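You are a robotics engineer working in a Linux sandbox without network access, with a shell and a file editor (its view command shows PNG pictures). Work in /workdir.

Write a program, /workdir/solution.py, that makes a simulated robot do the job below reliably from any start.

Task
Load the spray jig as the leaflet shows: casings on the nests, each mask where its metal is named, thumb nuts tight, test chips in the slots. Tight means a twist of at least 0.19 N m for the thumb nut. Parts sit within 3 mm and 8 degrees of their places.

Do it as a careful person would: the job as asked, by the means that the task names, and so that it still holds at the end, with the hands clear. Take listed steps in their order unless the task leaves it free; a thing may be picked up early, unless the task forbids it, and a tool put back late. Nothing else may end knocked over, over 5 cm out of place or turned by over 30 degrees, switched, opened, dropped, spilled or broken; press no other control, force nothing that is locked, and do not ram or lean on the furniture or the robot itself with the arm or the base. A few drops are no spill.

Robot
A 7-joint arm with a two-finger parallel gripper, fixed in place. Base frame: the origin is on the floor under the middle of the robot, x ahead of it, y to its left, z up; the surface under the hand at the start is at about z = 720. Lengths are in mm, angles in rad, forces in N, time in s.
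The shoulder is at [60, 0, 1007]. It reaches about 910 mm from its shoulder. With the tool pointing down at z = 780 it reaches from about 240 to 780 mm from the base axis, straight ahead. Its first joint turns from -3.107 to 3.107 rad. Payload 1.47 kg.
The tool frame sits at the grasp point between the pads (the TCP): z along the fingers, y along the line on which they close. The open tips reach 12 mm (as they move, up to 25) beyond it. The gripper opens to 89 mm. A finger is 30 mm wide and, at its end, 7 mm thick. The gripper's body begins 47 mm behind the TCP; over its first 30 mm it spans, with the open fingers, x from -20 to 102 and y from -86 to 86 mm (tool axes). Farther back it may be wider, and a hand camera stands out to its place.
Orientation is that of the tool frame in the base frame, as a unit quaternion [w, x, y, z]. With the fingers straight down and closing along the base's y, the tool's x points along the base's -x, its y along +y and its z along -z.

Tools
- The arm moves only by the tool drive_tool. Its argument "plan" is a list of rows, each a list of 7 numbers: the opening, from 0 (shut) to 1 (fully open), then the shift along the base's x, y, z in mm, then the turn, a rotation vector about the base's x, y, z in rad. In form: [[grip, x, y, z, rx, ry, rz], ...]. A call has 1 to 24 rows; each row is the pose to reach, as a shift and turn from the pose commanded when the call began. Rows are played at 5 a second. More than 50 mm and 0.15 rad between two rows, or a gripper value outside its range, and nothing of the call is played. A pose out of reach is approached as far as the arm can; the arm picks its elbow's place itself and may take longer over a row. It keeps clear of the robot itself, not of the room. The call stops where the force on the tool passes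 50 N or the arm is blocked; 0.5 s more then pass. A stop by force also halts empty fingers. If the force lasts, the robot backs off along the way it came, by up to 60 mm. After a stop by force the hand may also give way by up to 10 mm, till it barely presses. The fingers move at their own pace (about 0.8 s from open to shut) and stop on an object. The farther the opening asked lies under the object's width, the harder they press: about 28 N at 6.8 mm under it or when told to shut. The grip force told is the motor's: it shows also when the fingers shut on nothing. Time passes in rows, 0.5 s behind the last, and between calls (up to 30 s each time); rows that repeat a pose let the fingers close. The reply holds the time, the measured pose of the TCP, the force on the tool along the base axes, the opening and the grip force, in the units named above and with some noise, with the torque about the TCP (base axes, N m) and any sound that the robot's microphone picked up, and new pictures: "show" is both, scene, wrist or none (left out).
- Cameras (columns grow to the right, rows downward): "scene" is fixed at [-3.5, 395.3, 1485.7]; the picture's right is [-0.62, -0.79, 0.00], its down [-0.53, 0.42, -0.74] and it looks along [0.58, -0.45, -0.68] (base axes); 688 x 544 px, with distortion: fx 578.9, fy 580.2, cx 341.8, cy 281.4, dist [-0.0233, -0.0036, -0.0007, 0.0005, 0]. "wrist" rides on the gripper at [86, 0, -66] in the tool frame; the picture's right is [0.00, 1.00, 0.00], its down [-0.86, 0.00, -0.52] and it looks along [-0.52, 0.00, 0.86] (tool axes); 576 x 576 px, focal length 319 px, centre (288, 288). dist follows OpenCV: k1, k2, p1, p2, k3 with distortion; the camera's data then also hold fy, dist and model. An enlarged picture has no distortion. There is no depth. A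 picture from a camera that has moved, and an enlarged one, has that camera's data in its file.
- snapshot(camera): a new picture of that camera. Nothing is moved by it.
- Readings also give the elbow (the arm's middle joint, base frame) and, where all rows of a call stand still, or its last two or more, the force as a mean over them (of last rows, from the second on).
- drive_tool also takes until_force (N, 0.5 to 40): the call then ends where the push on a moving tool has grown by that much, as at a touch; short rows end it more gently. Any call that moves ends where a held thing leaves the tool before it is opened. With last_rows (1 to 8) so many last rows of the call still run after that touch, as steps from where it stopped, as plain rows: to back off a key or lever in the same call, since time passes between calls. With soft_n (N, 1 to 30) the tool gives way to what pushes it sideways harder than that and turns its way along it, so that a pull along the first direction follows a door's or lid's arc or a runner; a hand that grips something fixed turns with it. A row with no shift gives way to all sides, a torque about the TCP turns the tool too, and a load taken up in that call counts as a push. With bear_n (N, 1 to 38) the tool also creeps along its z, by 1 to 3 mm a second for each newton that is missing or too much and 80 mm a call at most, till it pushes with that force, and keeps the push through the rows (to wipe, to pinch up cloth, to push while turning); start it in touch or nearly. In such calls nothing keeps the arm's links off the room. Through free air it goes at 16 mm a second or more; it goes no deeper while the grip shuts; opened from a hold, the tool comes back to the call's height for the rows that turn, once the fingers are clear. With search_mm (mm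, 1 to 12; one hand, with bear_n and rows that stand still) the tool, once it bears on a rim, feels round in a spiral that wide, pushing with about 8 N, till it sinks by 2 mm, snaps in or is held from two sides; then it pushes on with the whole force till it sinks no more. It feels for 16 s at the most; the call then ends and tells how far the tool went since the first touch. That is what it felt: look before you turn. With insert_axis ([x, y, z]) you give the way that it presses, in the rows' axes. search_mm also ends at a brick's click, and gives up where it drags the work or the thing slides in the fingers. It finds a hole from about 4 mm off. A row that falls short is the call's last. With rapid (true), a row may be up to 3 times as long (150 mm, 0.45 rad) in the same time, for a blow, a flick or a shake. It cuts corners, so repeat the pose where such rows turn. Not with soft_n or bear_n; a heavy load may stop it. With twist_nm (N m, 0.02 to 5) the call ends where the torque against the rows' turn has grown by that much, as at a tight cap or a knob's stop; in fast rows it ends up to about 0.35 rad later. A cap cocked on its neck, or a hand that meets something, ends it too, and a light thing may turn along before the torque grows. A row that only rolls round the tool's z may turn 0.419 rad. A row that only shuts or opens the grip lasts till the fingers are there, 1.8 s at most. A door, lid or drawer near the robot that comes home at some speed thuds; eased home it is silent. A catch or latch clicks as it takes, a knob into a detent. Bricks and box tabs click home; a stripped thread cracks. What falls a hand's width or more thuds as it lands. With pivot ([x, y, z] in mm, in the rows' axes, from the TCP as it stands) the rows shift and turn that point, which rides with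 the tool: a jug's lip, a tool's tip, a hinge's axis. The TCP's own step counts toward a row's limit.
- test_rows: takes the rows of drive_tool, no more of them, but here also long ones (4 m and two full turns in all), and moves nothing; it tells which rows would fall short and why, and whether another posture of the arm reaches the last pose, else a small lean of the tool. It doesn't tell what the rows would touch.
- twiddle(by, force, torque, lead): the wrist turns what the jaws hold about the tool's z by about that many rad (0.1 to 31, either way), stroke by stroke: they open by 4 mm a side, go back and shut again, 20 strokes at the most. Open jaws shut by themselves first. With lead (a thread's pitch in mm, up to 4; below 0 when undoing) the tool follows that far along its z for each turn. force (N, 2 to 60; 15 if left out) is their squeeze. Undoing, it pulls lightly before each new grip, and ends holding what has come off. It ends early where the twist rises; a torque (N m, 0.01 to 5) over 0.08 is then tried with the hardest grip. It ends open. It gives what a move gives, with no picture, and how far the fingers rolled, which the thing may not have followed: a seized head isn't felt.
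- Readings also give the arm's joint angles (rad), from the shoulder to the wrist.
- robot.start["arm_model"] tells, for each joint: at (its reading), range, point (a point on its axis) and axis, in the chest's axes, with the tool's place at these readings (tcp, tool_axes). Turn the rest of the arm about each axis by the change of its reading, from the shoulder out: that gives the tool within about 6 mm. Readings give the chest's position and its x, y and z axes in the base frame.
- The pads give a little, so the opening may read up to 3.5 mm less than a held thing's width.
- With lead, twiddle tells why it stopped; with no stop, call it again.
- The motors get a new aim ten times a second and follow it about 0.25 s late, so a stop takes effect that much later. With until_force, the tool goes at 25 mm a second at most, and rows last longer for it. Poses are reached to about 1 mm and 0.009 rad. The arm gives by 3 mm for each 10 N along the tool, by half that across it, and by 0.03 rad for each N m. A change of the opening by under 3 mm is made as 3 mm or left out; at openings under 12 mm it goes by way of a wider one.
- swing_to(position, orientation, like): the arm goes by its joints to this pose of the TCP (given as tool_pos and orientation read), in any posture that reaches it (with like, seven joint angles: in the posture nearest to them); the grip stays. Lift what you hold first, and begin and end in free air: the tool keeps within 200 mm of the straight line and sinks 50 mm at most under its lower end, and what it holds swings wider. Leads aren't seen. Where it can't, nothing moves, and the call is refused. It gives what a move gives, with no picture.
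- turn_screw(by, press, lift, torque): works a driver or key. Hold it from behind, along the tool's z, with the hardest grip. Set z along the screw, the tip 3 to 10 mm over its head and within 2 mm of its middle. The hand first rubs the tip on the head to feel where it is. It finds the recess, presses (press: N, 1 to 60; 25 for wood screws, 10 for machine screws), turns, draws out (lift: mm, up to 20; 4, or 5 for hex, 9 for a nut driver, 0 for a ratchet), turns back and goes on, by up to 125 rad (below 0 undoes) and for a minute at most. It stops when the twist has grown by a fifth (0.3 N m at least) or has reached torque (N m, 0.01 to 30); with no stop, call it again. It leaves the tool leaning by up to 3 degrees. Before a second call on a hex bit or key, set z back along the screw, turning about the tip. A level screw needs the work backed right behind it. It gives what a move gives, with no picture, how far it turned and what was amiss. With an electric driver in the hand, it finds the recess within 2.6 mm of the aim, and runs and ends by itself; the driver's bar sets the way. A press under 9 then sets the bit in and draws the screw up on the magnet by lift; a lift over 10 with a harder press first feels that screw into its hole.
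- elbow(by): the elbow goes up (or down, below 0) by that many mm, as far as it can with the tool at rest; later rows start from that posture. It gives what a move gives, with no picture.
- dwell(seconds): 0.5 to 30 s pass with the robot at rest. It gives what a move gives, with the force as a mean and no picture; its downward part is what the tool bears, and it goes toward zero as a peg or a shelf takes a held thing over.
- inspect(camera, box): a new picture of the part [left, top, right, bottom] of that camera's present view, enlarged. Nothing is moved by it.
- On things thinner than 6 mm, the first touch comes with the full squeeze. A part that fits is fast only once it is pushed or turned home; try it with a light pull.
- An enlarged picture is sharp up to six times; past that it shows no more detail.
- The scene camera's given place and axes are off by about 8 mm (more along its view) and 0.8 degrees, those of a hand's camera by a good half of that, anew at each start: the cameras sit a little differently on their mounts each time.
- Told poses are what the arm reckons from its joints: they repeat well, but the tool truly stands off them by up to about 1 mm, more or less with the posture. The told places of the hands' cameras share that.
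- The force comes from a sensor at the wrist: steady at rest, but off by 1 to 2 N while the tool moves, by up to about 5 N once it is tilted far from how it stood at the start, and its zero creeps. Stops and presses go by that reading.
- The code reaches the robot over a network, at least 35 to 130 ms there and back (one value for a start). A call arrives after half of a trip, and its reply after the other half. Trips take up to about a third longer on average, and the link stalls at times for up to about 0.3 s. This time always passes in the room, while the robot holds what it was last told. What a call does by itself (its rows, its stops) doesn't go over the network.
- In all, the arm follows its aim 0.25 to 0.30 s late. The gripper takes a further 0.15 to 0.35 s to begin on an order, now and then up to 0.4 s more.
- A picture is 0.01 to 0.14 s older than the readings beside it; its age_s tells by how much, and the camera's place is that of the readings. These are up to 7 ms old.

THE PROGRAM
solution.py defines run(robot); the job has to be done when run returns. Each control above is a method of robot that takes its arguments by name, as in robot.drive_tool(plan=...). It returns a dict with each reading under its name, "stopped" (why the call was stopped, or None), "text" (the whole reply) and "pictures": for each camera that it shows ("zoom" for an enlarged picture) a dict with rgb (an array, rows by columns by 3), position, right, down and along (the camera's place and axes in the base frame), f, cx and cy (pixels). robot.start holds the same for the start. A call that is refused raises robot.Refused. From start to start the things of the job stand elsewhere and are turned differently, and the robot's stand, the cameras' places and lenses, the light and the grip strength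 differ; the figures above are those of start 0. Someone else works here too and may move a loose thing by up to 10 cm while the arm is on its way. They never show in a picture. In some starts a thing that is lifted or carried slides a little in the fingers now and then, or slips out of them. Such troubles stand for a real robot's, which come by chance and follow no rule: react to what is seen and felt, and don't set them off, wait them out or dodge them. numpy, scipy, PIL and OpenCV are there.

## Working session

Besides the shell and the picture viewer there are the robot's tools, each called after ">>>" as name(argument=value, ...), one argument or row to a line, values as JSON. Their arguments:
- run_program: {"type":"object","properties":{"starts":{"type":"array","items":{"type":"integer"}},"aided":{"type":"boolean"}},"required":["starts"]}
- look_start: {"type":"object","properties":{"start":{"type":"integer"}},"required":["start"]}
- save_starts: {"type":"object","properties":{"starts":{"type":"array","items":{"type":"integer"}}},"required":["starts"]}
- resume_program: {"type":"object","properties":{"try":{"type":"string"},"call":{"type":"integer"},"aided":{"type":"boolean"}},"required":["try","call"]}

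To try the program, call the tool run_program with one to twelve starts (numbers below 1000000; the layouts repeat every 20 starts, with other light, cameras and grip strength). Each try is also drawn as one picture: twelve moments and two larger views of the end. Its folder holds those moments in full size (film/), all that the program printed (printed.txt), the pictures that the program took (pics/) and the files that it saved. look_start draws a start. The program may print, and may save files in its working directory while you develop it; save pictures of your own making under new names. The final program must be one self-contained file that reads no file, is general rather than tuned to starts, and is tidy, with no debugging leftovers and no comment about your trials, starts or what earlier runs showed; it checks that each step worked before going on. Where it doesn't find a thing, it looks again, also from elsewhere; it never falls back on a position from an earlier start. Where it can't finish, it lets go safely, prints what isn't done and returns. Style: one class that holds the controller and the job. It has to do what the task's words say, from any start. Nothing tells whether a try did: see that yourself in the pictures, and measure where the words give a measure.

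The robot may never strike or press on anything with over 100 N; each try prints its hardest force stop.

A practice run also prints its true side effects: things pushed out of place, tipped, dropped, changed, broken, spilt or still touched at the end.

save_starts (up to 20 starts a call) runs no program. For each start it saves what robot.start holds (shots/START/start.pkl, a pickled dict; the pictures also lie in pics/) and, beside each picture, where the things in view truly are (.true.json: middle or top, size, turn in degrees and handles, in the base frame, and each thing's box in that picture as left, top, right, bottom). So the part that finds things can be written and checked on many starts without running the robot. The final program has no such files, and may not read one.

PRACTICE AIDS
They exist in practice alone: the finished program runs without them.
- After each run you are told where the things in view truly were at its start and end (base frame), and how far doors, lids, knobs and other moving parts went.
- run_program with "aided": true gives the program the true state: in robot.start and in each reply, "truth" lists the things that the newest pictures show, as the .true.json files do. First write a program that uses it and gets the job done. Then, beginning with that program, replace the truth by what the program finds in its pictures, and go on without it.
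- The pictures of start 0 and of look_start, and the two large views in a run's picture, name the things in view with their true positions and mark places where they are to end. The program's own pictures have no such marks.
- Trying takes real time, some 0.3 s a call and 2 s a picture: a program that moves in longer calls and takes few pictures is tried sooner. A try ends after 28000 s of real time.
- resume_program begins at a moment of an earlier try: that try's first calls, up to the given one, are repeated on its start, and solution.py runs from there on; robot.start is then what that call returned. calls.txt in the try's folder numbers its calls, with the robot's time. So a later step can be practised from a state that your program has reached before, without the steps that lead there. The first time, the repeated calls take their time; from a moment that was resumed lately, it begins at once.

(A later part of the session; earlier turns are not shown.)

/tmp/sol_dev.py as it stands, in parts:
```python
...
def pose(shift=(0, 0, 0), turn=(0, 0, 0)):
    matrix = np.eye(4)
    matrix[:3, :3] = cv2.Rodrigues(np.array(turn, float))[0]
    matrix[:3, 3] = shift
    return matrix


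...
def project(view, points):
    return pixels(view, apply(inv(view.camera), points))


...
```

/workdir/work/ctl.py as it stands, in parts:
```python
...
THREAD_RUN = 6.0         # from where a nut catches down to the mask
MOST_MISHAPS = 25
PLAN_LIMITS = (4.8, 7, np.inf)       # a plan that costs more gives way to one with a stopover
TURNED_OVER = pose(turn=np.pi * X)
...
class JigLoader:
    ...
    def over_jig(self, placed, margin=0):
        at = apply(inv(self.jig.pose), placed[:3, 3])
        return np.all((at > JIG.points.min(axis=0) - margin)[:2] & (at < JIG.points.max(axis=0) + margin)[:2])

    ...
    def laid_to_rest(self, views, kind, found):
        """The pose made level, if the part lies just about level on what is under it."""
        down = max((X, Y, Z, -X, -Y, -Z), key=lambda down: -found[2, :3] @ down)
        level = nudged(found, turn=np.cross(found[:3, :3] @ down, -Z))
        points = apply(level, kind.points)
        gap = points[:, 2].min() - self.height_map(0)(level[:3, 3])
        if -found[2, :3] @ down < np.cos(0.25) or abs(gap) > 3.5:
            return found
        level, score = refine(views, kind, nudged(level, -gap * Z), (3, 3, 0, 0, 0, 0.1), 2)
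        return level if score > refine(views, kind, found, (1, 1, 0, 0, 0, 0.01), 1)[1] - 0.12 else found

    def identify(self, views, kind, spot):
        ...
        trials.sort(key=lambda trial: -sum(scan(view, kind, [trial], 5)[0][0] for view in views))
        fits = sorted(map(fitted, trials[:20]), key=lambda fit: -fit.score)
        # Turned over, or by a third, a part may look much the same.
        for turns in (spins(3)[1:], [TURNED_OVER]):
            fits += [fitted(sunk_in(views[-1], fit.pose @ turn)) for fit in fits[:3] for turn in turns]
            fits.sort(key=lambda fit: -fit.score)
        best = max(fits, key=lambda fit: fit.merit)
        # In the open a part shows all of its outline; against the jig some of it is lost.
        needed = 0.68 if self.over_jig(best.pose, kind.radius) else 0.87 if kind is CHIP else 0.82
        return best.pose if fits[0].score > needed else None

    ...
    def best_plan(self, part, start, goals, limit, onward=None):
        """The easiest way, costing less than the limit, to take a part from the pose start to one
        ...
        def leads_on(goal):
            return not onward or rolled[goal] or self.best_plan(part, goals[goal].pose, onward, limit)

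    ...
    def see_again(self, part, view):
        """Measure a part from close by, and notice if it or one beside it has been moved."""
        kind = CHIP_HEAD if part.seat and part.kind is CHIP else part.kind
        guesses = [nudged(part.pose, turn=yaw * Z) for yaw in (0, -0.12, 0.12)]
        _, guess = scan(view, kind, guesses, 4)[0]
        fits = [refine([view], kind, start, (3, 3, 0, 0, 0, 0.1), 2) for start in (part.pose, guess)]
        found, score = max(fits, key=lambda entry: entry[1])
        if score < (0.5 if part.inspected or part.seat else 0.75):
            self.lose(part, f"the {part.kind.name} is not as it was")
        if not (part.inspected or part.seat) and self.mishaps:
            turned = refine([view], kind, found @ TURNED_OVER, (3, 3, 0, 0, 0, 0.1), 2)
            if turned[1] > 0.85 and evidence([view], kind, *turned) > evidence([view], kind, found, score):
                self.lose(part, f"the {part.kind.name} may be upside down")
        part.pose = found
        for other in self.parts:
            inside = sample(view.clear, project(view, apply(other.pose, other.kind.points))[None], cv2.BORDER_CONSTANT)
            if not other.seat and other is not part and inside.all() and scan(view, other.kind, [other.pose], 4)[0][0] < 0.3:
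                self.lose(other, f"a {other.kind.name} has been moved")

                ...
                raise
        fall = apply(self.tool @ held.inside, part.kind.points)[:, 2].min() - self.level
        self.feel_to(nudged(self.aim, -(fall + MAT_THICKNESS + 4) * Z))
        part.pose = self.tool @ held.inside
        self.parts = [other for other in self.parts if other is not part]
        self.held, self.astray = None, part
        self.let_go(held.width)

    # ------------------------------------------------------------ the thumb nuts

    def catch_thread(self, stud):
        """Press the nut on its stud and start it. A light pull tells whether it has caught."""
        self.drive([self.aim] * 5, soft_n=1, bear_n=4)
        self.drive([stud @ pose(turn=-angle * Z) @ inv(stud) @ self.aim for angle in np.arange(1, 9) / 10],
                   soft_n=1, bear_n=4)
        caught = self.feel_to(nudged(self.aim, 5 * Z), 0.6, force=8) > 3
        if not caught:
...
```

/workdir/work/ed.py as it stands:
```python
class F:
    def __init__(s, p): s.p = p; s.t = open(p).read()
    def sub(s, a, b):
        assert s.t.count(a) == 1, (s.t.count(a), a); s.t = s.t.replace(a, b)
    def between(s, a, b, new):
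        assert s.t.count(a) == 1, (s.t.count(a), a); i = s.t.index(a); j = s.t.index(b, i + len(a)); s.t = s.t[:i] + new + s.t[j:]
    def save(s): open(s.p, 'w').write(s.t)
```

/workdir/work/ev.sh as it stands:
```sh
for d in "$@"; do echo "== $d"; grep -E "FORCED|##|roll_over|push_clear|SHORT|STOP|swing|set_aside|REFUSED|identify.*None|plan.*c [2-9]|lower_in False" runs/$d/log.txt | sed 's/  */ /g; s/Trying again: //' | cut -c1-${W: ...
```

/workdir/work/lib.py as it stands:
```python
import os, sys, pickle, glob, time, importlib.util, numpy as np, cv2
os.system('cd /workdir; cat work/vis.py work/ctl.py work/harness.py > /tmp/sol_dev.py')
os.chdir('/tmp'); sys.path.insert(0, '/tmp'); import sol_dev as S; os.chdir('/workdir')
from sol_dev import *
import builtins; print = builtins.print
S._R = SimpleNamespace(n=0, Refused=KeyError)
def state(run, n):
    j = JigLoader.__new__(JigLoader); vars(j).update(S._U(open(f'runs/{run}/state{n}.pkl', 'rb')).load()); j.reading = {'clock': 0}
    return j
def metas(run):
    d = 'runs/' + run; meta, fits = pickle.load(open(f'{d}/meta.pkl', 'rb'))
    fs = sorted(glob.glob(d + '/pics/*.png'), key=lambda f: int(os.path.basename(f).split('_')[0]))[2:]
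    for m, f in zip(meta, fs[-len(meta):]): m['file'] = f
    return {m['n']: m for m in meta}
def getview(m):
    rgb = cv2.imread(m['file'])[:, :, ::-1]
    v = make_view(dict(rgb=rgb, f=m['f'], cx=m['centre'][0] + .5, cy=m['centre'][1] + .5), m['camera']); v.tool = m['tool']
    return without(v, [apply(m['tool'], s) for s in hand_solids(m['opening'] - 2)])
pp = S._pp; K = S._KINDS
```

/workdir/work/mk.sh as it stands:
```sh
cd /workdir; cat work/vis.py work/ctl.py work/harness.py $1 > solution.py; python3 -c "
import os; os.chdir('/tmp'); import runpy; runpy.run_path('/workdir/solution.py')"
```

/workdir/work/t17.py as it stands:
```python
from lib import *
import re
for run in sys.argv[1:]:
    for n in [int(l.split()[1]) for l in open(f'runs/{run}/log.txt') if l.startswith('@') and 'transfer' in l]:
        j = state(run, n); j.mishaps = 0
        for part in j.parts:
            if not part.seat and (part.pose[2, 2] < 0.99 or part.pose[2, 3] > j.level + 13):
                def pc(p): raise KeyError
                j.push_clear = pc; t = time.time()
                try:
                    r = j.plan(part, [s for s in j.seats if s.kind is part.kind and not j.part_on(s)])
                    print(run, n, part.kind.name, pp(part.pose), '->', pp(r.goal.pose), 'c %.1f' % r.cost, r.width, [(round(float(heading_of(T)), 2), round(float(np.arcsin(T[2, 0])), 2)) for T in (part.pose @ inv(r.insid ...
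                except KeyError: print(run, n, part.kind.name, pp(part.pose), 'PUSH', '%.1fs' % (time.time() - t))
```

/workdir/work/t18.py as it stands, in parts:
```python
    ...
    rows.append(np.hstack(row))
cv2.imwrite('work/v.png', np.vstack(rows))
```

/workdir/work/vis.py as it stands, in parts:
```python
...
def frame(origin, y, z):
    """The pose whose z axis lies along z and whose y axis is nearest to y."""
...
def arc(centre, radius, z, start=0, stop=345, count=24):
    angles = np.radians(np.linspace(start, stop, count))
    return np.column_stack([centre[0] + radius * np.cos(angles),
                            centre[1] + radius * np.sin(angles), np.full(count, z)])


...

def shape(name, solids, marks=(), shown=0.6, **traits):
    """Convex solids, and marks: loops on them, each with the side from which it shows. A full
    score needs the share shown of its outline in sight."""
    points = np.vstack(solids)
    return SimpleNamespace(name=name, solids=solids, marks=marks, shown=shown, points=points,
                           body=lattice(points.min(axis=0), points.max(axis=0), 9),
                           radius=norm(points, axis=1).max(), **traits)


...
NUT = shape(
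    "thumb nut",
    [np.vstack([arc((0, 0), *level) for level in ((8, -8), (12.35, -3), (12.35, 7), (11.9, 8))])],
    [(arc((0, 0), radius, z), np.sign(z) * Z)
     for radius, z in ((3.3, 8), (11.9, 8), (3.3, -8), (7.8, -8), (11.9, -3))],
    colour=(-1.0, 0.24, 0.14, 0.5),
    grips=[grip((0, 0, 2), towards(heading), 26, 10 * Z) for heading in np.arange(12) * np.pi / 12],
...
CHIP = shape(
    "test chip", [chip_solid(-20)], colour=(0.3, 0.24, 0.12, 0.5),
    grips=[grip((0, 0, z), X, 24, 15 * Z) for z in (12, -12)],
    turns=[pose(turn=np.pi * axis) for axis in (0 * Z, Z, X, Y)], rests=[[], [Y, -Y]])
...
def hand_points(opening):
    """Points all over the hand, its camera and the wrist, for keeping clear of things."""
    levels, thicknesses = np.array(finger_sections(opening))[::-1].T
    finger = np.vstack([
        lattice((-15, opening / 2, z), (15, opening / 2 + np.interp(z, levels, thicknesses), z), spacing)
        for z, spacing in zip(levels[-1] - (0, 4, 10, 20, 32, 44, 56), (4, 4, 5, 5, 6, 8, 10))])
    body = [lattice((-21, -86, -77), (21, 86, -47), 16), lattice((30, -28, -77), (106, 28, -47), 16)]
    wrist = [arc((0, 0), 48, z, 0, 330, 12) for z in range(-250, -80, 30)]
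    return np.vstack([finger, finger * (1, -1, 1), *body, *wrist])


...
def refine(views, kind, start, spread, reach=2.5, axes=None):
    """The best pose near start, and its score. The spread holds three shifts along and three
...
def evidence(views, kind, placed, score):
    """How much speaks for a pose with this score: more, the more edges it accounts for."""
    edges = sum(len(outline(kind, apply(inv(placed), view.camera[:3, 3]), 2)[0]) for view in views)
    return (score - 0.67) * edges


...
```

```bash
cd /workdir && cat > /tmp/e.py <<'EOF'
import sys; sys.path.insert(0, 'work')
from ed import F
c = F('work/ctl.py')
c.sub("PLAN_LIMITS = (4.8, 7, np.inf)  ", "PLAN_LIMITS = (5.2, 7.5, np.inf)")
c.sub("MOST_MISHAPS = 25", "MOST_MISHAPS = 30")
c.sub("""            return not onward or rolled[goal] or self.best_plan(part, goals[goal].pose, onward, limit)""",
"""            # The way on needs cost to spare, as the part will not lie quite as planned.
            return not onward or rolled[goal] or self.best_plan(part, goals[goal].pose, onward, limit - 0.7)""")
c.sub("""        down = max((X, Y, Z, -X, -Y, -Z), key=""", """        if kind is NUT and abs(found[2, 2]) < 0.95:
            # Of all the frames that fit a lying nut, take the one whose x points down.
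            found = frame(found[:3, 3], np.cross(Z, found[:3, 2]), found[:3, 2])
        down = max((X, Y, Z, -X, -Y, -Z), key=""")
c.sub("""        needed = 0.68 if self.over_jig(best.pose, kind.radius) else 0.87 if kind is CHIP else 0.82
""", """        needed = 0.68 if self.over_jig(best.pose, kind.radius) else kind.sure
""")
c.sub("""            turned = refine([view], kind, found @ TURNED_OVER, (3, 3, 0, 0, 0, 0.1), 2)
            if turned[1] > 0.85 and evidence([view], kind, *turned) > evidence([view], kind, found, score):
""", """            turned = refine([view], kind, found @ TURNED_OVER, (3, 3, 0, 0, 0, 0.1), 2)
            better = evidence([view], kind, *turned) > evidence([view], kind, found, score)
            if score < 0.87 or (better and turned[1] > 0.85):
""")
c.save()
v = F('work/vis.py')
v.sub('''def shape(name, solids, marks=(), shown=0.6, **traits):
    """Convex solids, and marks: loops on them, each with the side from which it shows. A full
    score needs the share shown of its outline in sight."""''', '''def shape(name, solids, marks=(), shown=0.6, sure=0.82, **traits):
    """Convex solids, and marks: loops on them, each with the side from which it shows. A full
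    score needs the share shown of its outline in sight; lying in the open, it scores over sure."""''')
v.sub("marks=marks, shown=shown, points=points,", "marks=marks, shown=shown, sure=sure, points=points,")
v.sub("colour=(-1.0, 0.24, 0.14, 0.5),", "colour=(-1.0, 0.24, 0.14, 0.5), sure=0.74,")
v.sub("colour=(0.3, 0.24, 0.12, 0.5),", "colour=(0.3, 0.24, 0.12, 0.5), sure=0.87,")
v.save()
EOF
python3 /tmp/e.py; cd work; python3 t17.py 034_start121 034_start123 2>&1 | sed 's/thumb nut//; s/  */ /g' | cut -c1-170 | awk 'NR%2==0' | head -40
```

```text
034_start121 177 [551.2 121.2 740.6 -91.5 -62. 150.2] -> [549.8 121.1 738.6 -18.9 -17.9 66. ] c 4.5 26 [(1.03, 0.96), (0.55, -0.19)] 0.5s
034_start121 262 [609.1 121.4 735.9 180. -0. 128.5] -> [608.5 121.1 741.7 180. -74. 150. ] c 4.8 26 [(-0.9, 0.96), (-0.52, -0.33)] 1.6s
034_start121 320 [608.4 120.7 735.9 180. -0. -20.1] -> [608.5 121.1 741.7 106. -0. -30. ] c 4.8 26 [(1.22, 0.96), (1.05, -0.33)] 1.5s
034_start121 376 [608.5 120.8 735.9 180. -0. 129.4] -> [608.5 121.1 741.7 180. -74. 150. ] c 4.8 26 [(-0.88, 0.96), (-0.52, -0.33)] 1.6s
034_start121 434 [608.9 120.7 735.9 180. -0. 101.2] -> [ 608.5 121.1 741.7 -112.1 -42.8 60.8] c 4.7 26 [(-0.59, 0.96), (-0.78, -0.33)] 2.0s
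034_start121 490 [609. 120.6 735.9 180. -0. -6.1] -> [ 608.5 121.1 741.7 -112.1 42.8 29.2] c 4.9 26 [(-0.89, 0.96), (-0.79, -0.33)] 2.0s
034_start121 546 [ 608.3 120.9 735.9 -180. 0. -15.5] -> [608.5 121.1 741.7 106. -0. -30. ] c 4.8 26 [(1.3, 0.96), (1.05, -0.33)] 1.7s
034_start121 602 [ 608.1 121.2 735.9 -180. 0. -35.2] -> [608.5 121.1 741.7 106. -0. -30. ] c 4.7 26 [(0.96, 0.96), (1.05, -0.33)] 1.7s
034_start121 658 [613.9 122.2 739.4 90.1 29.6 -28.3] -> [608.5 121.1 738.6 18.9 17.9 -84. ] c 4.4 26 [(1.08, 0.96), (0.6, -0.17)] 0.4s
034_start123 128 [ 639.9 -226.7 762.8 -14.2 28.6 -116.5] -> [ 629.1 -190.1 773. 0. 0. 150.3] c 1.3 26 [(1.46, 0.56), (-0.26, 0.01)] 0.2s
034_start123 309 [ 603.4 -274. 735.1 -180. -0. 164.7] -> [ 572.2 -346.4 740.9 -112.1 42.8 -90.8] c 5.2 26 [(-1.05, -0.0), (0.25, 1.29)] 1.3s
034_start123 342 [ 603.4 -274. 735.1 -180. -0. 164.7] -> [ 572.2 -346.4 740.9 -106. 0. 120. ] c 5.4 26 [(1.3, 0.96), (0.52, -0.33)] 38.2s
034_start123 372 [ 491.4 -293.2 739.5 -82.7 -90. -174.2] -> [ 491.7 -298.6 737.8 0. -25.8 90. ] c 3.4 26 [(-1.34, -0.4), (-1.57, 0.72)] 0.3s
034_start123 400 [ 573.1 -346.6 735.1 180. -0. -167.9] -> [ 491.7 -394.3 740.9 -180. -74. 180. ] c 5.0 26 [(0.21, 0.96), (0.0, -0.33)] 3.3s
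034_start123 468 [ 571.5 -345.2 735.1 180. 0. -38.7] -> [ 572.2 -346.4 740.9 -112.1 42.8 89.2] c 4.8 26 [(-1.46, 0.96), (0.25, -0.33)] 1.7s
034_start123 482 [ 731. -193.4 735.1 180. 0. -164.7] -> [ 491.7 -286.6 740.9 112.1 42.8 120.8] c 5.5 26 [(1.05, -0.0), (0.27, 1.29)] 43.3s
034_start123 606 [ 571.5 -345.2 735.1 180. 0. -38.7] -> [ 572.2 -346.4 740.9 -112.1 42.8 89.2] c 4.8 26 [(-1.46, 0.96), (0.25, -0.33)] 1.8s
034_start123 634 [ 571.5 -345.2 735.1 180. 0. -38.7] -> [ 572.2 -346.4 740.9 -112.1 42.8 89.2] c 4.8 26 [(-1.46, 0.96), (0.25, -0.33)] 1.8s
034_start123 672 [ 571.5 -345.2 735.1 180. 0. -38.7] -> [ 572.2 -346.4 740.9 -112.1 42.8 89.2] c 4.8 26 [(-1.46, 0.96), (0.25, -0.33)] 1.7s
034_start123 838 [ 572.7 -334.6 735.1 -180. -0. 85. ] -> [ 572.2 -334.5 740.9 -180. -74. 90. ] c 4.9 26 [(-1.66, 0.96), (-1.57, -0.33)] 1.5s
034_start123 894 [ 572.2 -334.3 735.1 180. 0. -49.8] -> [ 572.2 -334.5 740.9 -112.1 42.8 89.2] c 4.9 26 [(-1.65, 0.96), (0.25, -0.33)] 1.8s
```

```bash
cd /workdir && cat > /tmp/e.py <<'EOF'
import sys; sys.path.insert(0, 'work')
from ed import F
v = F('work/vis.py')
v.sub("wrist = [arc((0, 0), 48, z, 0, 330, 12) for z in range(-250, -80, 30)]", "wrist = [arc((0, 0), 58 if z > -200 else 85, z, 0, 330, 12) for z in range(-250, -80, 30)]")
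v.save()
EOF
python3 /tmp/e.py; cd work; python3 t17.py 034_start123 028_start16 2>&1 | sed 's/thumb nut//; s/  */ /g' | cut -c1-170 | head -12; cd ..; sh work/mk.sh work/_x.py
```

```text
034_start123 128 [ 639.9 -226.7 762.8 -14.2 28.6 -116.5] -> [ 629.1 -190.1 773. 0. 0. 150.3] c 1.3 26 [(1.46, 0.56), (-0.26, 0.01)] 0.2s
034_start123 152 [ 519.9 -36.7 735.1 180. 0. -148.8] -> [549.2 132.1 740.9 106. -0. -30. ] c 4.9 26 [(-1.03, 0.96), (1.05, -0.33)] 1.9s
034_start123 309 [ 603.4 -274. 735.1 -180. -0. 164.7] -> [ 572.2 -346.4 740.9 -112.1 42.8 -90.8] c 5.2 26 [(-1.05, -0.0), (0.25, 1.29)] 1.3s
034_start123 309 [ 628.1 -183. 771.8 153.5 -10.9 -9.9] -> [ 491.7 -298.6 740.9 112.1 -42.8 -0.8] c 3.9 26 [(-1.04, -0.08), (-1.32, 0.74)] 0.6s
034_start123 342 [ 603.4 -274. 735.1 -180. -0. 164.7] -> [ 572.2 -346.4 740.9 -106. 0. 120. ] c 5.4 26 [(1.3, 0.96), (0.52, -0.33)] 37.3s
034_start123 342 [ 491.4 -293.2 739.5 -82.7 -90. -174.2] -> [ 491.7 -298.6 737.8 0. -25.8 90. ] c 3.4 26 [(-1.34, -0.4), (-1.57, 0.72)] 0.2s
034_start123 372 [ 491.4 -293.2 739.5 -82.7 -90. -174.2] -> [ 491.7 -298.6 737.8 0. -25.8 90. ] c 3.4 26 [(-1.34, -0.4), (-1.57, 0.72)] 0.2s
034_start123 372 [ 573.1 -346.6 735.1 180. -0. -167.9] -> [ 491.7 -394.3 740.9 -180. -74. 180. ] c 5.0 26 [(0.21, 0.96), (0.0, -0.33)] 2.7s
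034_start123 400 [ 573.1 -346.6 735.1 180. -0. -167.9] -> [ 491.7 -394.3 740.9 -180. -74. 180. ] c 5.0 26 [(0.21, 0.96), (0.0, -0.33)] 2.7s
034_start123 428 [ 571.5 -345.2 735.1 180. 0. -38.7] -> [ 572.2 -346.4 740.9 -112.1 42.8 89.2] c 4.8 26 [(-1.46, 0.96), (0.25, -0.33)] 1.4s
034_start123 468 [ 571.5 -345.2 735.1 180. 0. -38.7] -> [ 572.2 -346.4 740.9 -112.1 42.8 89.2] c 4.8 26 [(-1.46, 0.96), (0.25, -0.33)] 1.3s
034_start123 482 [ 571.5 -345.2 735.1 180. 0. -38.7] -> [ 572.2 -346.4 740.9 -112.1 42.8 89.2] c 4.8 26 [(-1.46, 0.96), (0.25, -0.33)] 1.5s
```

>>> run_program(
  starts=[121,123,125],
)

```text
start 121: the program ran to its end; ended at 919 s after 556 calls; force stops 0; side effects: none; picture: runs/035_start121/film.png
truly, at the start (base frame, mm): white casing middle [725.0, 290.0, 735.0], turned -82.0 degrees; white casing middle [725.0, 220.0, 735.0], turned -100.0 degrees; white casing middle [655.0, 290.0, 735.0], turned -87.0 degrees; white casing middle [655.0, 220.0, 735.0], turned 82.0 degrees; white casing middle [585.0, 290.0, 735.0], turned 95.0 degrees; white casing middle [585.0, 220.0, 735.0], turned 86.0 degrees; brass spray mask middle [665.0, -402.0, 739.0], turned -88.0 degrees; steel spray mask middle [665.0, -487.0, 739.0], turned -92.0 degrees; copper spray mask middle [665.0, -317.0, 739.0], turned -89.0 degrees; test chip middle [510.0, 280.0, 751.0], turned -90.0 degrees; test chip middle [510.0, 230.0, 751.0], turned -90.0 degrees; thumb nut middle [540.0, -315.0, 736.0], turned -90.0 degrees; thumb nut middle [540.0, -377.0, 736.0], turned -90.0 degrees; thumb nut middle [540.0, -439.0, 736.0], turned -90.0 degrees
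truly, at the end (base frame, mm): white casing middle [725.0, 290.0, 735.0], turned -82.0 degrees; white casing middle [725.0, 220.0, 735.0], turned -100.0 degrees; white casing middle [655.0, 290.0, 735.0], turned -87.0 degrees; white casing middle [655.0, 220.0, 735.0], turned 82.0 degrees; white casing middle [585.0, 290.0, 735.0], turned 95.0 degrees; white casing middle [585.0, 220.0, 735.0], turned 86.0 degrees; brass spray mask middle [630.0, -20.0, 749.0], turned -90.0 degrees; steel spray mask middle [630.0, -105.0, 749.0], turned -90.0 degrees; copper spray mask middle [630.0, -190.0, 749.0], turned -90.0 degrees; test chip middle [510.0, 280.0, 751.0], turned -90.0 degrees; test chip middle [510.0, 230.0, 751.0], turned -90.0 degrees; thumb nut middle [630.0, -190.0, 774.0], turned -27.0 degrees; thumb nut middle [630.0, -20.0, 774.0], turned 65.0 degrees; thumb nut middle [630.0, -105.0, 774.0], turned 143.0 degrees; spray jig middle [625.0, -105.0, 747.0], turned -90.0 degrees; spray jig board middle [625.0, -95.0, 733.0], turned -90.0 degrees
solution.py:1584: UserWarning: Gimbal lock detected. Setting third angle to zero since it is not possible to uniquely determine all angles.
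  msg = after(self, a, r, _FITS[n:], before)
The jig is loaded.

start 123: the program ran to its end; ended at 1244 s after 617 calls; force stops 0; side effects: none; picture: runs/035_start123/film.png
truly, at the start (base frame, mm): white casing middle [725.0, 290.0, 735.0], turned -82.0 degrees; white casing middle [725.0, 220.0, 735.0], turned -100.0 degrees; white casing middle [655.0, 290.0, 735.0], turned -87.0 degrees; white casing middle [655.0, 220.0, 735.0], turned 82.0 degrees; white casing middle [585.0, 290.0, 735.0], turned 95.0 degrees; white casing middle [585.0, 220.0, 735.0], turned 86.0 degrees; brass spray mask middle [665.0, -402.0, 739.0], turned -88.0 degrees; steel spray mask middle [665.0, -487.0, 739.0], turned -92.0 degrees; copper spray mask middle [665.0, -317.0, 739.0], turned -89.0 degrees; test chip middle [510.0, 280.0, 751.0], turned -90.0 degrees; test chip middle [510.0, 230.0, 751.0], turned -90.0 degrees; thumb nut middle [540.0, -315.0, 736.0], turned -90.0 degrees; thumb nut middle [540.0, -377.0, 736.0], turned -90.0 degrees; thumb nut middle [540.0, -439.0, 736.0], turned -90.0 degrees; spray jig board middle [625.0, -95.0, 733.0], turned -90.0 degrees; spray jig middle [625.0, -105.0, 747.0], turned -90.0 degrees
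truly, at the end (base frame, mm): white casing middle [725.0, 290.0, 735.0], turned -82.0 degrees; white casing middle [725.0, 220.0, 735.0], turned -100.0 degrees; white casing middle [655.0, 290.0, 735.0], turned -87.0 degrees; white casing middle [655.0, 220.0, 735.0], turned 82.0 degrees; white casing middle [585.0, 290.0, 735.0], turned 95.0 degrees; white casing middle [585.0, 220.0, 735.0], turned 86.0 degrees; brass spray mask middle [630.0, -20.0, 749.0], turned -90.0 degrees; steel spray mask middle [630.0, -105.0, 749.0], turned -90.0 degrees; copper spray mask middle [631.0, -191.0, 749.0], turned -90.0 degrees; test chip middle [510.0, 280.0, 751.0], turned -90.0 degrees; test chip middle [510.0, 230.0, 751.0], turned -90.0 degrees; thumb nut middle [630.0, -190.0, 774.0], turned 147.0 degrees; thumb nut middle [630.0, -20.0, 774.0], turned -67.0 degrees; thumb nut middle [630.0, -105.0, 774.0], turned -24.0 degrees; spray jig middle [625.0, -105.0, 747.0], turned -90.0 degrees; spray jig board middle [625.0, -95.0, 733.0], turned -90.0 degrees
solution.py:1584: UserWarning: Gimbal lock detected. Setting third angle to zero since it is not possible to uniquely determine all angles.
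  msg = after(self, a, r, _FITS[n:], before)
The jig is loaded.

start 125: the program ran to its end; ended at 1653 s after 778 calls; force stops 0; side effects: none; picture: runs/035_start125/film.png
truly, at the start (base frame, mm): white casing middle [725.0, 290.0, 735.0], turned -82.0 degrees; white casing middle [725.0, 220.0, 735.0], turned -100.0 degrees; white casing middle [655.0, 290.0, 735.0], turned -87.0 degrees; white casing middle [655.0, 220.0, 735.0], turned 82.0 degrees; white casing middle [585.0, 290.0, 735.0], turned 95.0 degrees; white casing middle [585.0, 220.0, 735.0], turned 86.0 degrees; brass spray mask middle [665.0, -402.0, 739.0], turned -88.0 degrees; steel spray mask middle [665.0, -487.0, 739.0], turned -92.0 degrees; copper spray mask middle [665.0, -317.0, 739.0], turned -89.0 degrees; test chip middle [510.0, 280.0, 751.0], turned -90.0 degrees; test chip middle [510.0, 230.0, 751.0], turned -90.0 degrees; thumb nut middle [540.0, -315.0, 736.0], turned -90.0 degrees; thumb nut middle [540.0, -377.0, 736.0], turned -90.0 degrees; thumb nut middle [540.0, -439.0, 736.0], turned -90.0 degrees; spray jig board middle [625.0, -95.0, 733.0], turned -90.0 degrees; spray jig middle [625.0, -105.0, 747.0], turned -90.0 degrees
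truly, at the end (base frame, mm): white casing middle [725.0, 290.0, 735.0], turned -82.0 degrees; white casing middle [725.0, 220.0, 735.0], turned -100.0 degrees; white casing middle [655.0, 290.0, 735.0], turned -87.0 degrees; white casing middle [655.0, 220.0, 735.0], turned 82.0 degrees; white casing middle [585.0, 290.0, 735.0], turned 95.0 degrees; white casing middle [585.0, 220.0, 735.0], turned 86.0 degrees; brass spray mask middle [631.0, -20.0, 749.0], turned -90.0 degrees; steel spray mask middle [630.0, -104.0, 749.0], turned -90.0 degrees; copper spray mask middle [631.0, -190.0, 749.0], turned -90.0 degrees; test chip middle [510.0, 280.0, 751.0], turned -90.0 degrees; test chip middle [510.0, 230.0, 751.0], turned -90.0 degrees; thumb nut middle [630.0, -190.0, 774.0], turned -102.0 degrees; thumb nut middle [562.0, -321.0, 740.0], turned -141.0 degrees; thumb nut middle [540.0, -439.0, 736.0], turned -90.0 degrees; spray jig middle [625.0, -105.0, 747.0], turned -90.0 degrees; spray jig board middle [625.0, -95.0, 733.0], turned -90.0 degrees
solution.py:1584: UserWarning: Gimbal lock detected. Setting third angle to zero since it is not possible to uniquely determine all angles.
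  msg = after(self, a, r, _FITS[n:], before)
Giving up: the thumb nut was set down to be gripped anew
Not done: thumb nut, thumb nut
```

```bash
cd /workdir; W=150 sh work/ev.sh 035_start121 035_start123 035_start125 | grep -v swing | sed 's/thumb nut/nut/; s/ 26 \[0. 0. 2.\]//'
```

```text
== 035_start121
FORCED nut [572.9 8.4 787.6 -35.7 -45.4 42.9]
## forced drop
205/131 plan nut [ 536.7 -1.1 735.5 -180. 0. -101.8] -> [ 550.3 121.2 741.3 -180. -74. -120. ] c 5.0 in [-10.4 -0. 21.7] head/lean
## the nut was set down to be gripped anew
258/163 plan nut [547.8 123.3 739.8 123.2 90. 0. ] -> [ 550.3 121.2 738.2 -0. 25.8 -150. ] c 3.5 in [-1.5 0. 23.1] head/lean [(0.9
## the nut was set down to be gripped anew
FORCED nut [702.7 1.8 785.6 12.1 -39.5 11.1]
## forced drop
359/224 plan nut [750.2 5.8 735.5 180. -0. -68.1] -> [667. 121.2 741.3 112.1 -42.8 -0.8] c 5.1 in [-10.4 0. 21.7] head/lean [(1.17
## the nut was set down to be gripped anew
417/257 plan nut [ 662.8 121.4 739.8 -180. 90. 100.4] -> [667. 121.2 738.2 -0. 25.8 60. ] c 3.7 in [-4.8 -0. 23.6] head/lean [(-1.
## the nut was set down to be gripped anew
FORCED nut [ 608.3 -257.8 801. -4.7 -15.3 37. ]
## forced drop
549/339 plan nut [ 582.6 -239.3 745.6 180. 0. -96.7] -> [ 527. -334.3 741.3 -180. -74. 180. ] c 5.3 in [-10.4 0. 21.7] head/lean [
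## the nut was set down to be gripped anew
630/369 plan nut [ 528. -335.6 739.8 -180. 90. -1.5] -> [ 527. -334.3 738.2 0. 25.8 180. ] c 4.2 in [-1.5 0. 23.1] head/lean [(-0.
## the nut was set down to be gripped anew
FORCED nut [ 559.8 -183.3 796.7 -4.7 -7.7 27.9]
## forced drop
762/454 plan nut [ 523.1 -191.1 735.5 -180. -0. 36.6] -> [ 492. -298.3 741.3 112.1 -42.8 89.2] c 5.0 in [-6. 0. 18.8] head/lean [(
## the nut was set down to be gripped anew
820/488 plan nut [ 488.4 -300.9 739.8 -0. 90. 16. ] -> [ 492. -298.3 738.2 -0. 25.8 -90. ] c 3.6 in [-4.9 0. 23.4] head/lean [(0.2
843/504 lower_in False [ 0.19 0.22 116.61] [-0.1, 0.6, 1.2]
## the nut was set down to be gripped anew
## The jig is loaded.
== 035_start123
101/39 identify steel mask [ 647. -244. 737.] None [ 0.1 0.04 -0.04 -0.1 -0.16 -0.19]
118/45 identify steel mask [635. 28. 737.] None [0.16 0.14 0.13 0.12 0.11 0.1 ]
136/51 identify steel mask [634. -56. 737.] None [0.18 0.16 0.14 0.13 0.11 0.1 ]
189/67 identify steel mask [483. 248. 737.] None [0.21 0.2 0.18 0.13 0.08 0.04]
210/75 identify steel mask [ 580. -254. 737.] None [ 0.25 0.21 0.2 0.1 -0.14 -0.15]
228/81 identify steel mask [618. 30. 737.] None [0.18 0.16 0.12 0.1 0.09 0.08]
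285/95 identify steel mask [ 815. -201. 737.] None [0.43 0.4 0.35 0.25 0.16 0.12]
305/103 identify steel mask [ 807. -259. 737.] None [0.49 0.48 0.47 0.46 0.4 0.33]
325/109 identify steel mask [ 665. -487. 737.] None [0.78 0.45 0.44 0.39 0.38 0.32]
## no steel mask is in sight
447/171 identify steel mask [ 621. -252. 737.] None [ 0.03 -0.41 -0.86 -0.87 -0.88 -0.91]
466/177 identify steel mask [627. 40. 737.] None [ 0.15 0.14 0.06 -0. -0.02 -0.09]
530/209 lower_in False [ 0.44 -0.42 8.53] [1.5, -0.2, 2.9]
FORCED nut [ 633.1 -222.1 783.3 -0.1 -0.5 11.6]
## forced drop
FORCED nut [548.3 -25.7 777.4 -3.3 0.8 106.5]
## forced drop
624/265 plan nut [ 520.4 -33.7 735. -180. 0. 102.1] -> [ 547.3 119. 740.8 -180. -74. -120. ] c 5.1 in [-10.4 -0. 21.7] head/lean [
## the nut was set down to be gripped anew
684/298 plan nut [ 548.1 119.1 739.4 -0. 90. -120.8] -> [547.3 119. 737.7 0. 25.8 180. ] c 3.5 in [-1.5 0. 23.1] head/lean [(1.03,
## the nut was set down to be gripped anew
FORCED nut [ 570.4 -239.2 798.6 -3.5 -5.8 15.6]
## forced drop
834/384 push_clear [ 548.9 -237.2 749.4 -11.7 90. 0. ] [ 556.3 -236.8 777.9 179.9 0.1 0.7]
## the nut had to be pushed clear to be gripped
## the fingers met something beside the nut
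## the fingers met something beside the nut
## the fingers met something beside the nut
## the fingers met something beside the nut
FORCED nut [ 685.2 -159.3 807.7 -25.9 -37.4 52.9]
## forced drop
1064/509 plan nut [ 712.9 -176. 739.4 34.3 90. 0. ] -> [ 571.2 -348.6 737.7 -0. 25.8 30. ] c 4.3 in [-8. 0. 23.8] head/lean [(-0.6
## the nut was set down to be gripped anew
STOP [526.9, -312.6, 798.9] [0.2, 0.4, -0.2] stopped in row 4: the held thing left the tool; the commanded pose is now the measured one
## the nut slipped out of the fingers
## the nut is not as it was
## The jig is loaded.
== 035_start125
## the steel mask is not as it was
148/91 identify steel mask [ 662. -490. 738.] None [0.68 0.51 0.46 0.36 0.35 0.32]
## the steel mask may be upside down
197/113 identify steel mask [ 662. -490. 738.] None [0.81 0.43 0.4 0.31 0.3 0.29]
## the steel mask may be upside down
244/135 identify steel mask [ 662. -491. 738.] None [0.7 0.66 0.43 0.39 0.36 0.35]
## the steel mask may be upside down
292/157 identify steel mask [ 662. -490. 738.] None [0.8 0.79 0.5 0.46 0.44 0.43]
349/171 identify steel mask [ 631. -250. 738.] None [-0.83 -0.85 -0.86 -0.87 -0.88 -0.89]
367/177 identify steel mask [628. 42. 738.] None [-0.62 -0.63 -0.74 -0.75 -0.76 -0.77]
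388/183 identify steel mask [ 660. -483. 738.] None [0.76 0.75 0.5 0.37 0.36 0.34]
406/189 identify steel mask [ 631. -207. 738.] None [ 0.12 0.09 -0.86 -0.88 -0.89 -0.9 ]
424/195 identify steel mask [ 635. -108. 738.] None [0.19 0.14 0.12 0.11 0.09 0.08]
445/203 identify steel mask [636. -6. 738.] None [-0.85 -0.86 -0.88 -0.89 -0.91 -0.92]
492/217 identify steel mask [ 587. -256. 738.] None [-0.79 -0.82 -0.83 -0.84 -0.85 -0.86]
511/223 identify steel mask [609. 41. 738.] None [-0.58 -0.59 -0.61 -0.63 -0.65 -0.78]
535/233 identify steel mask [491. 250. 738.] None [ 0.14 -0.05 -0.07 -0.18 -0.21 -0.23]
558/241 identify steel mask [ 633. -210. 738.] None [ 0.09 0.06 -0.86 -0.87 -0.88 -0.89]
576/247 identify steel mask [ 635. -108. 738.] None [0.15 0.14 0.13 0.12 0.11 0.1 ]
593/253 identify steel mask [635. -7. 738.] None [-0.82 -0.87 -0.88 -0.89 -0.9 -0.94]
## the steel mask is not as it was
634/275 identify steel mask [ 663. -490. 738.] None [0.76 0.75 0.74 0.73 0.35 0.34]
## the steel mask is not as it was
678/297 identify steel mask [ 662. -490. 738.] None [0.65 0.64 0.62 0.45 0.34 0.32]
## the steel mask is not as it was
726/319 identify steel mask [ 663. -490. 738.] None [0.66 0.64 0.44 0.43 0.39 0.38]
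## the steel mask may be upside down
776/341 identify steel mask [ 663. -490. 738.] None [0.76 0.4 0.36 0.33 0.32 0.31]
## the steel mask may be upside down
824/363 identify steel mask [ 662. -490. 738.] None [0.64 0.63 0.56 0.55 0.45 0.38]
## the steel mask may be upside down
874/385 identify steel mask [ 662. -490. 738.] None [0.7 0.41 0.39 0.35 0.34 0.33]
## the steel mask may be upside down
925/407 identify steel mask [ 662. -491. 738.] None [ 0.71 0.36 0.32 0.15 0.13 -0.51]
## the steel mask may be upside down
978/431 identify steel mask [ 663. -490. 738.] None [0.73 0.41 0.4 0.39 0.37 0.35]
## the steel mask may be upside down
1027/453 identify steel mask [ 663. -491. 738.] None [0.68 0.67 0.43 0.42 0.41 0.4 ]
## the steel mask may be upside down
1076/475 identify steel mask [ 663. -490. 738.] None [0.8 0.78 0.44 0.43 0.37 0.34]
## the steel mask may be upside down
FORCED nut [675.4 12. 794.4 -18.3 -50.6 21.5]
## forced drop
1218/549 plan nut [714.8 0. 736.4 180. 0. 158.5] -> [ 551.6 124.3 742.2 -180. 74. 150. ] c 5.4 in [-9. 0. 18.8] head/lean [(-0.37,
1274/568 lower_in False [ 0.18 -0.79 2.86] [1.6, -0.1, 2.9]
## the nut was set down to be gripped anew
FORCED nut [567.4 -85.8 779.1 -0.9 2. 165.6]
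## forced drop
## the nut was set down to be gripped anew
1398/640 plan nut [554. 126.6 740.8 119.4 90. 0. ] -> [ 551.6 124.3 739.1 -0. 25.8 -120. ] c 3.5 in [-1.5 0. 23.1] head/lean [(1.0
## the nut was set down to be gripped anew
FORCED nut [ 699.7 -107. 785.8 -4.4 -8.1 18.6]
## forced drop
1530/721 plan nut [ 732.2 -126.5 736.4 -180. -0. -40.1] -> [ 575.4 -341. 742.2 -180. -74. 30. ] c 5.5 in [-12. 0. 18.8] head/lean 
## the nut was set down to be gripped anew
1618/755 plan nut [ 573. -348.5 740.8 -30.4 90. 0. ] -> [ 575.4 -341. 739.1 -0. 25.8 -90. ] c 3.7 in [-4.9 0. 23.4] head/lean [(0.
## the nut was set down to be gripped anew
## Giving up: the nut was set down to be gripped anew
## Not done: nut, thumb nut
```

```bash
cd /workdir && for s in 123 125; do sed 's/  */ /g' runs/035_start$s/log.txt | grep -E "calibrate|take_stock|see_again|plan steel|plan copper|plan brass" | cut -c1-400 | head -9; done; cd work; python3 - <<'EOF'
from lib import *
ims = []
for run, ns in (('035_start123', None), ('035_start125', None)):
    M = metas(run); T = pose((664, -488, 739), 0 * Z); row = []
    for k in sorted(M):
        v = getview(M[k]); c = project(v, T[:3, 3])
        if 0 < c[0] < 576 and 0 < c[1] < 450 and not M[k]['zoom'] and len(row) < 6:
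            im = cv2.imread(M[k]['file']); h = 1.3 * 58 * v.f / norm(v.camera[:3, 3] - T[:3, 3]); s = 130 / h
            im = cv2.warpAffine(im, np.array([[s, 0, 130 - s * c[0]], [0, s, 130 - s * c[1]]]), (260, 260), flags=cv2.INTER_CUBIC)
            cv2.putText(im, str(k), (5, 20), 0, 0.6, (0, 0, 255), 2); row.append(im)
    ims.append(np.hstack(row))
cv2.imwrite('work/v.png', np.vstack(ims))
EOF
```

```text
37/21 calibrate True [ 629.3 -105.6 727. 0. 0. 0.9] [ 90.7 -3.6 -70.4 -31.5 0.1 89.1] ['cop', 'ste', 'bra']
325/109 take_stock tes:510,230,91 tes:509,280,91 cop:664,-317,2 bra:666,-402,3 cas:583,218,176 cas:724,220,-9 cas:582,287,-174 cas:723,290,9 cas:653,219,173 cas:653,289,4 thu:543,-319,-0 thu:540,-379,-2 thu:541,-441,-0 [0.96 0.96 0.95 0.57 0.79 0.79 0.79 0.46 0.56 0.56 0.95 0.98 0.95 0.8 0.66 0.67 0.91 1. 1. 1. ]
335/111 plan copper mask [ 664.3 -317.3 738. 0. 0. 1.9] -> [ 630.4 -190.4 747.7 0. 0. 1. ] c -1.2 54 [0. 0. 2.] in [-0. 0. 16.9] head/lean [(0.03, -0.0), (0.02, -0.0)]
338/114 see_again [ 0.3 -0.31 0. 0. 0. -0.02] [1. 1.]
360/130 plan brass mask [ 665.7 -402.4 738. 0. 0. 2.9] -> [626.7 -20.7 748. 0. 0. 1. ] c -0.5 54 [0. 0. 2.] in [-0.3 -0. 18.9] head/lean [(0.05, 0.16), (0.02, 0.16)]
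365/134 see_again [-0.99 -0.41 0. 0. 0. 0.02] [1. 1.]
487/185 take_stock tes:510,229,91 tes:510,280,91 cas:724,220,-9 cas:653,219,173 cas:582,288,-174 cas:583,218,177 cas:723,290,9 cas:653,289,4 thu:542,-319,-1 thu:540,-380,-2 thu:541,-442,2 ste:665,-487,179 [0.91 0.91 0.79 0.79 0.79 0.79 0.48 0.79 0.79 0.96 0.96 0.66 0.66 1. 1. 0.99 0.91 1. 1. 0.86]
497/187 plan steel mask [ 664.6 -486.9 738. -0. 0. 178.9] -> [ 629.2 -106. 747.8 0. 0. -179.1] c 0.7 54 [20. 0. 2.] in [17.6 -0. 29.6] head/lean [(-0.02, 0.4), (0.02, 0.4)]
502/190 see_again [-0.11 -0.67 0. -0. 0. -0.06] [1. 0.64]
36/21 calibrate True [ 631.7 -106.6 728.4 0. 0. -1.8] [ 88.7 0.7 -70.7 -31.7 -0.1 91.4] ['cop', 'ste', 'bra']
54/31 take_stock tes:511,229,88 tes:513,279,88 cop:668,-321,-1 bra:665,-406,0 ste:662,-490,-4 cas:731,217,-12 cas:660,219,170 cas:733,287,6 cas:590,221,174 cas:663,289,2 cas:591,291,-176 thu:540,-377,0 thu:536,-313,-2 thu:539,-439,-4 [0.96 0.96 0.96 0.37 0.22 0.2 0.55 0.79 0.79 0.28 0.92 0.96 0.93 0.81 0.77 1. 0.98 0.95 0.99 1. ]
69/35 plan copper mask [ 668.1 -320.6 739.4 0. 0. -0.9] -> [ 629.9 -192.2 749.9 0. 0. -1.9] c -1.1 54 [0. 0. 2.] in [ 0. 0. 16.9] head/lean [(-0.02, -0.0), (-0.03, -0.0)]
73/38 see_again [-1.69 1.55 0. 0. 0. -0.01] [0.99 0.99]
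95/54 plan brass mask [ 665.4 -405.8 739.4 0. 0. 0.1] -> [637.6 -21.8 749.8 0. 0. -1.9] c -0.5 54 [0. 0. 2.] in [-0.3 -0. 18.9] head/lean [(0.0, 0.16), (-0.03, 0.16)]
99/58 see_again [ 1.07 1.39 0. 0. 0. -0.09] [0.79 0.78]
127/78 plan steel mask [ 662.3 -490.3 739.4 0. 0. -4. ] -> [ 630.3 -105.6 749.7 0. 0. -1.8] c 0.5 54 [-20. 0. 2.] in [18.4 0. 27.1] head/lean [(-0.07, 0.32), (-0.03, 0.32)]
 see_again failed [np.float64(0.74), np.float64(0.72)]
165/99 take_stock tes:512,229,88 tes:513,279,88 ste:662,-490,-4 cas:732,218,-12 cas:660,220,170 cas:734,288,6 cas:663,290,2 cas:590,222,175 cas:592,292,-176 thu:541,-377,-1 thu:537,-312,-4 thu:539,-439,-2 [0.94 0.94 0.79 0.43 0.79 0.79 0.51 0.79 0.79 0.96 0.95 0.74 1. 1. 0.97 1. 0.95 1. 0.92 0.93]
```

View /workdir/work/v.png

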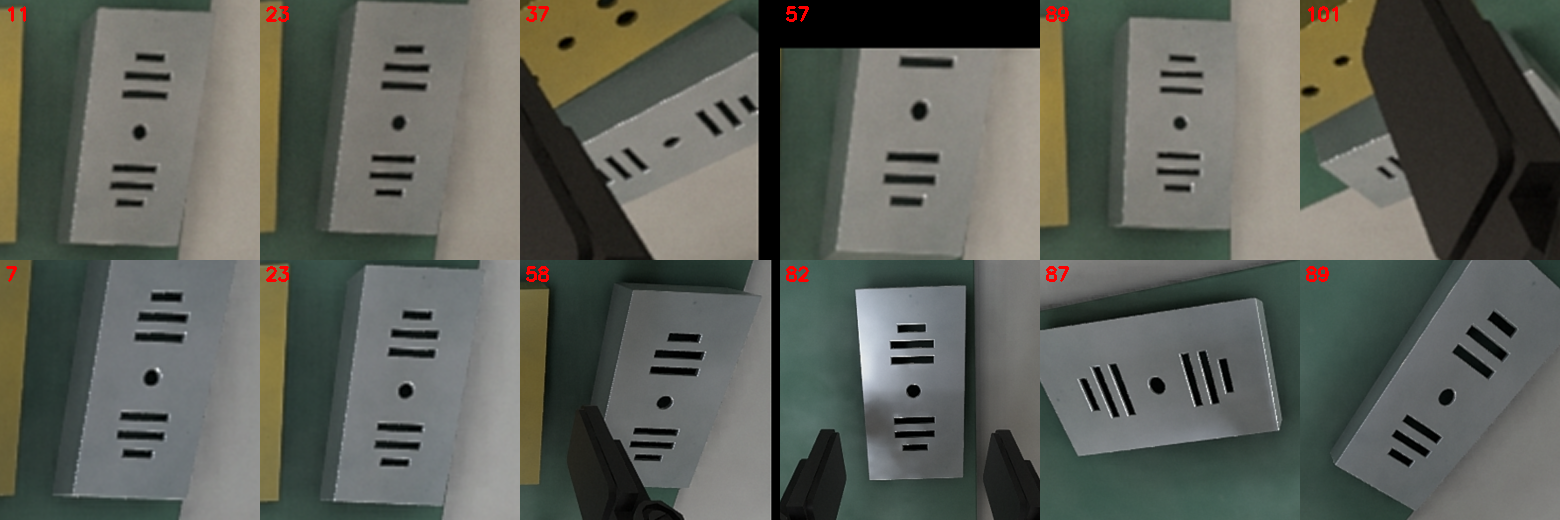

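```bash
cd /workdir && grep -H "calibrate" runs/02[5-9]*/log.txt runs/03*/log.txt | sed 's/runs.//; s/.log.txt:/ /; s/  */ /g; s/calibrate//; s/\[.cop.*//' | cut -c1-130
```

```text
025_start100 33/19  True [ 630.4 -105.4 727.1 0. 0. -0.3] [ 86.4 -0.6 -66.8 -31.3 -0.3 90.2] 
025_start101 32/19  True [ 630.5 -103.9 726.7 0. 0. -0.8] [ 88.8 1. -68.5 -30.9 0.3 90.7] 
025_start102 33/19  True [ 630. -105.1 727.5 0. 0. 0. ] [ 82.1 -3.9 -55.7 -31. -0.2 90.3] 
025_start103 29/17  True [ 629.7 -104.9 727.1 0. 0. -0.3] [ 89. 1.2 -63.2 -31.2 0.8 90. ] 
025_start104 32/19  True [ 630.9 -105.3 728.1 0. 0. -0.1] [ 84.3 -3.3 -67.9 -31.9 0.4 89.9] 
025_start105 32/19  True [ 630.5 -105.2 727.7 0. 0. -0.1] [ 77.9 -1.6 -59.6 -31. -0.1 89.7] 
025_start106 29/17  True [ 629.9 -105.2 727.8 0. 0. -0.3] [ 89.4 2. -74.2 -30.6 0.2 89.6] 
025_start107 33/19  True [ 629.6 -104.6 727.8 0. 0. 0.4] [ 85.2 -2.4 -61.5 -30.7 -0.7 89.5] 
025_start108 32/19  True [ 629.7 -104.6 727.7 0. 0. 0.1] [ 80.4 -0.9 -63.2 -30.8 -0.2 90.1] 
025_start109 32/19  True [ 629.8 -105.5 727.7 0. 0. -0.1] [ 86.2 2.1 -66.4 -31.1 -0.2 89.7] 
025_start110 33/19  True [ 630.3 -105.3 728.1 0. 0. -0.1] [ 84.4 0. -69.2 -31.1 -0.3 90.3] 
025_start111 33/19  True [ 630. -105. 727.6 0. 0. -0. ] [ 89. -3.4 -72. -31.1 -0.3 90.1] 
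027_start16 32/19  True [ 630.6 -104.9 727.9 0. 0. -0.4] [ 86.5 -1.5 -54.7 -31. 0.2 90.8] 
027_start17 36/21  True [ 630.2 -104.7 727.6 0. 0. 0.1] [ 83.7 0.6 -65.2 -31.2 0.2 90. ] 
027_start18 31/19  True [ 630.5 -105.6 727.3 0. 0. -0.2] [ 85.3 -0.2 -54.6 -31.8 0.1 89.9] 
027_start19 32/21  True [ 629.6 -105. 727.3 0. 0. -0.2] [ 97. 0.8 -67.7 -31.1 -0.9 89.9] 
027_start24 35/21  True [ 629. -104.1 726.8 0. 0. 0.5] [ 88.1 1. -67. -31. -0. 90. ] 
027_start27 35/21  True [ 630.5 -105.2 726.8 0. 0. 0.1] [ 88. -2.4 -60.3 -30.6 -0.2 89.9] 
027_start29 33/21  True [ 630.2 -105.3 727.5 0. 0. 0.2] [ 95.2 -3.2 -71.6 -31.3 0.3 89.2] 
027_start32 37/21  True [ 629.1 -104.1 726.6 0. 0. -0.1] [ 89.9 1.8 -70.9 -31. -0. 89.9] 
027_start33 33/19  True [ 630.3 -105. 728.2 0. 0. 0.1] [ 97.6 -3.4 -70.5 -30.8 0.1 89.8] 
027_start34 31/19  True [ 629.6 -104.5 727.1 0. 0. -0.2] [ 84.3 -0.4 -67.6 -31.1 0.5 90. ] 
029_start112 36/21  True [ 629.9 -104.6 728.3 0. 0. -0.1] [ 81. 1.9 -65.2 -30.8 -0.2 89.9] 
029_start113 43/25  True [ 629.7 -104. 727.8 0. 0. 0. ] [ 80.6 -0.3 -65.9 -30.9 0.3 90.2] 
029_start114 38/23  True [ 629.9 -104.7 727.6 0. 0. -0.1] [ 88.4 -1.1 -66.3 -30.9 0.3 90.2] 
029_start115 35/19  True [ 630.2 -104.6 727.1 0. 0. 0.4] [ 83.6 3.7 -62.3 -31.2 -0.5 89.8] 
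030_start116 34/19  True [ 630. -104.4 727.8 0. 0. 0.1] [ 91.4 5.3 -72. -31.3 -0.7 90.3] 
030_start117 32/19  True [ 629. -104.8 726.5 0. 0. -0.3] [ 84.5 -2.8 -61.1 -31.3 -0. 90.5] 
030_start118 34/19  True [ 630.7 -105.1 729. 0. 0. 0.3] [ 82.7 -4.2 -61.8 -31.2 0.2 89.1] 
030_start119 30/17  True [ 630.2 -104.9 727.4 0. 0. -0.3] [ 81.1 1.7 -61.8 -31.5 -0.4 90.2] 
030_start120 36/21  True [ 629.6 -105.4 727.6 0. 0. -0.3] [ 83.8 -4.2 -68.6 -31.2 -0.1 90.2] 
033_start116 33/19  True [ 630. -104.4 727.9 0. 0. -0.1] [ 91.6 5.4 -72.1 -31.3 -0.7 90.5] 
033_start117 32/19  True [ 629.1 -104.6 726.5 0. 0. 0.3] [ 84.6 -3.1 -61.1 -31.3 -0.1 89.9] 
033_start119 32/19  True [ 630.1 -104.9 727.3 0. 0. -0.1] [ 81.1 1.7 -61.8 -31.5 -0.4 90. ] 
033_start120 36/21  True [ 629.3 -105.5 728. 0. 0. 0.5] [ 83.7 -4.4 -69.1 -31.3 -0.2 89.5] 
034_start121 32/19  True [ 630.6 -104.7 727.9 0. 0. -0.6] [ 87.6 -1.5 -65.9 -31. 0.4 90.9] 
034_start122 31/19  True [ 630.2 -104.6 728. 0. 0. 0.4] [ 88.7 -0.3 -70. -30.6 -0.1 89.7] 
034_start123 38/21  True [ 629.4 -105.2 727.1 0. 0. 0.3] [ 90.5 -1.6 -70.8 -31.4 -0.2 89.7] 
034_start124 37/23  True [ 629.5 -104.8 727.7 0. 0. 0.2] [ 86.7 -1.2 -70.2 -31.1 0.2 90. ] 
035_start121 31/19  True [ 630.6 -104.7 727.5 0. 0. -0.5] [ 87.6 -1.5 -65.2 -31. 0.4 90.8] 
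035_start123 37/21  True [ 629.3 -105.6 727. 0. 0. 0.9] [ 90.7 -3.6 -70.4 -31.5 0.1 89.1] 
035_start125 36/21  True [ 631.7 -106.6 728.4 0. 0. -1.8] [ 88.7 0.7 -70.7 -31.7 -0.1 91.4] 
```

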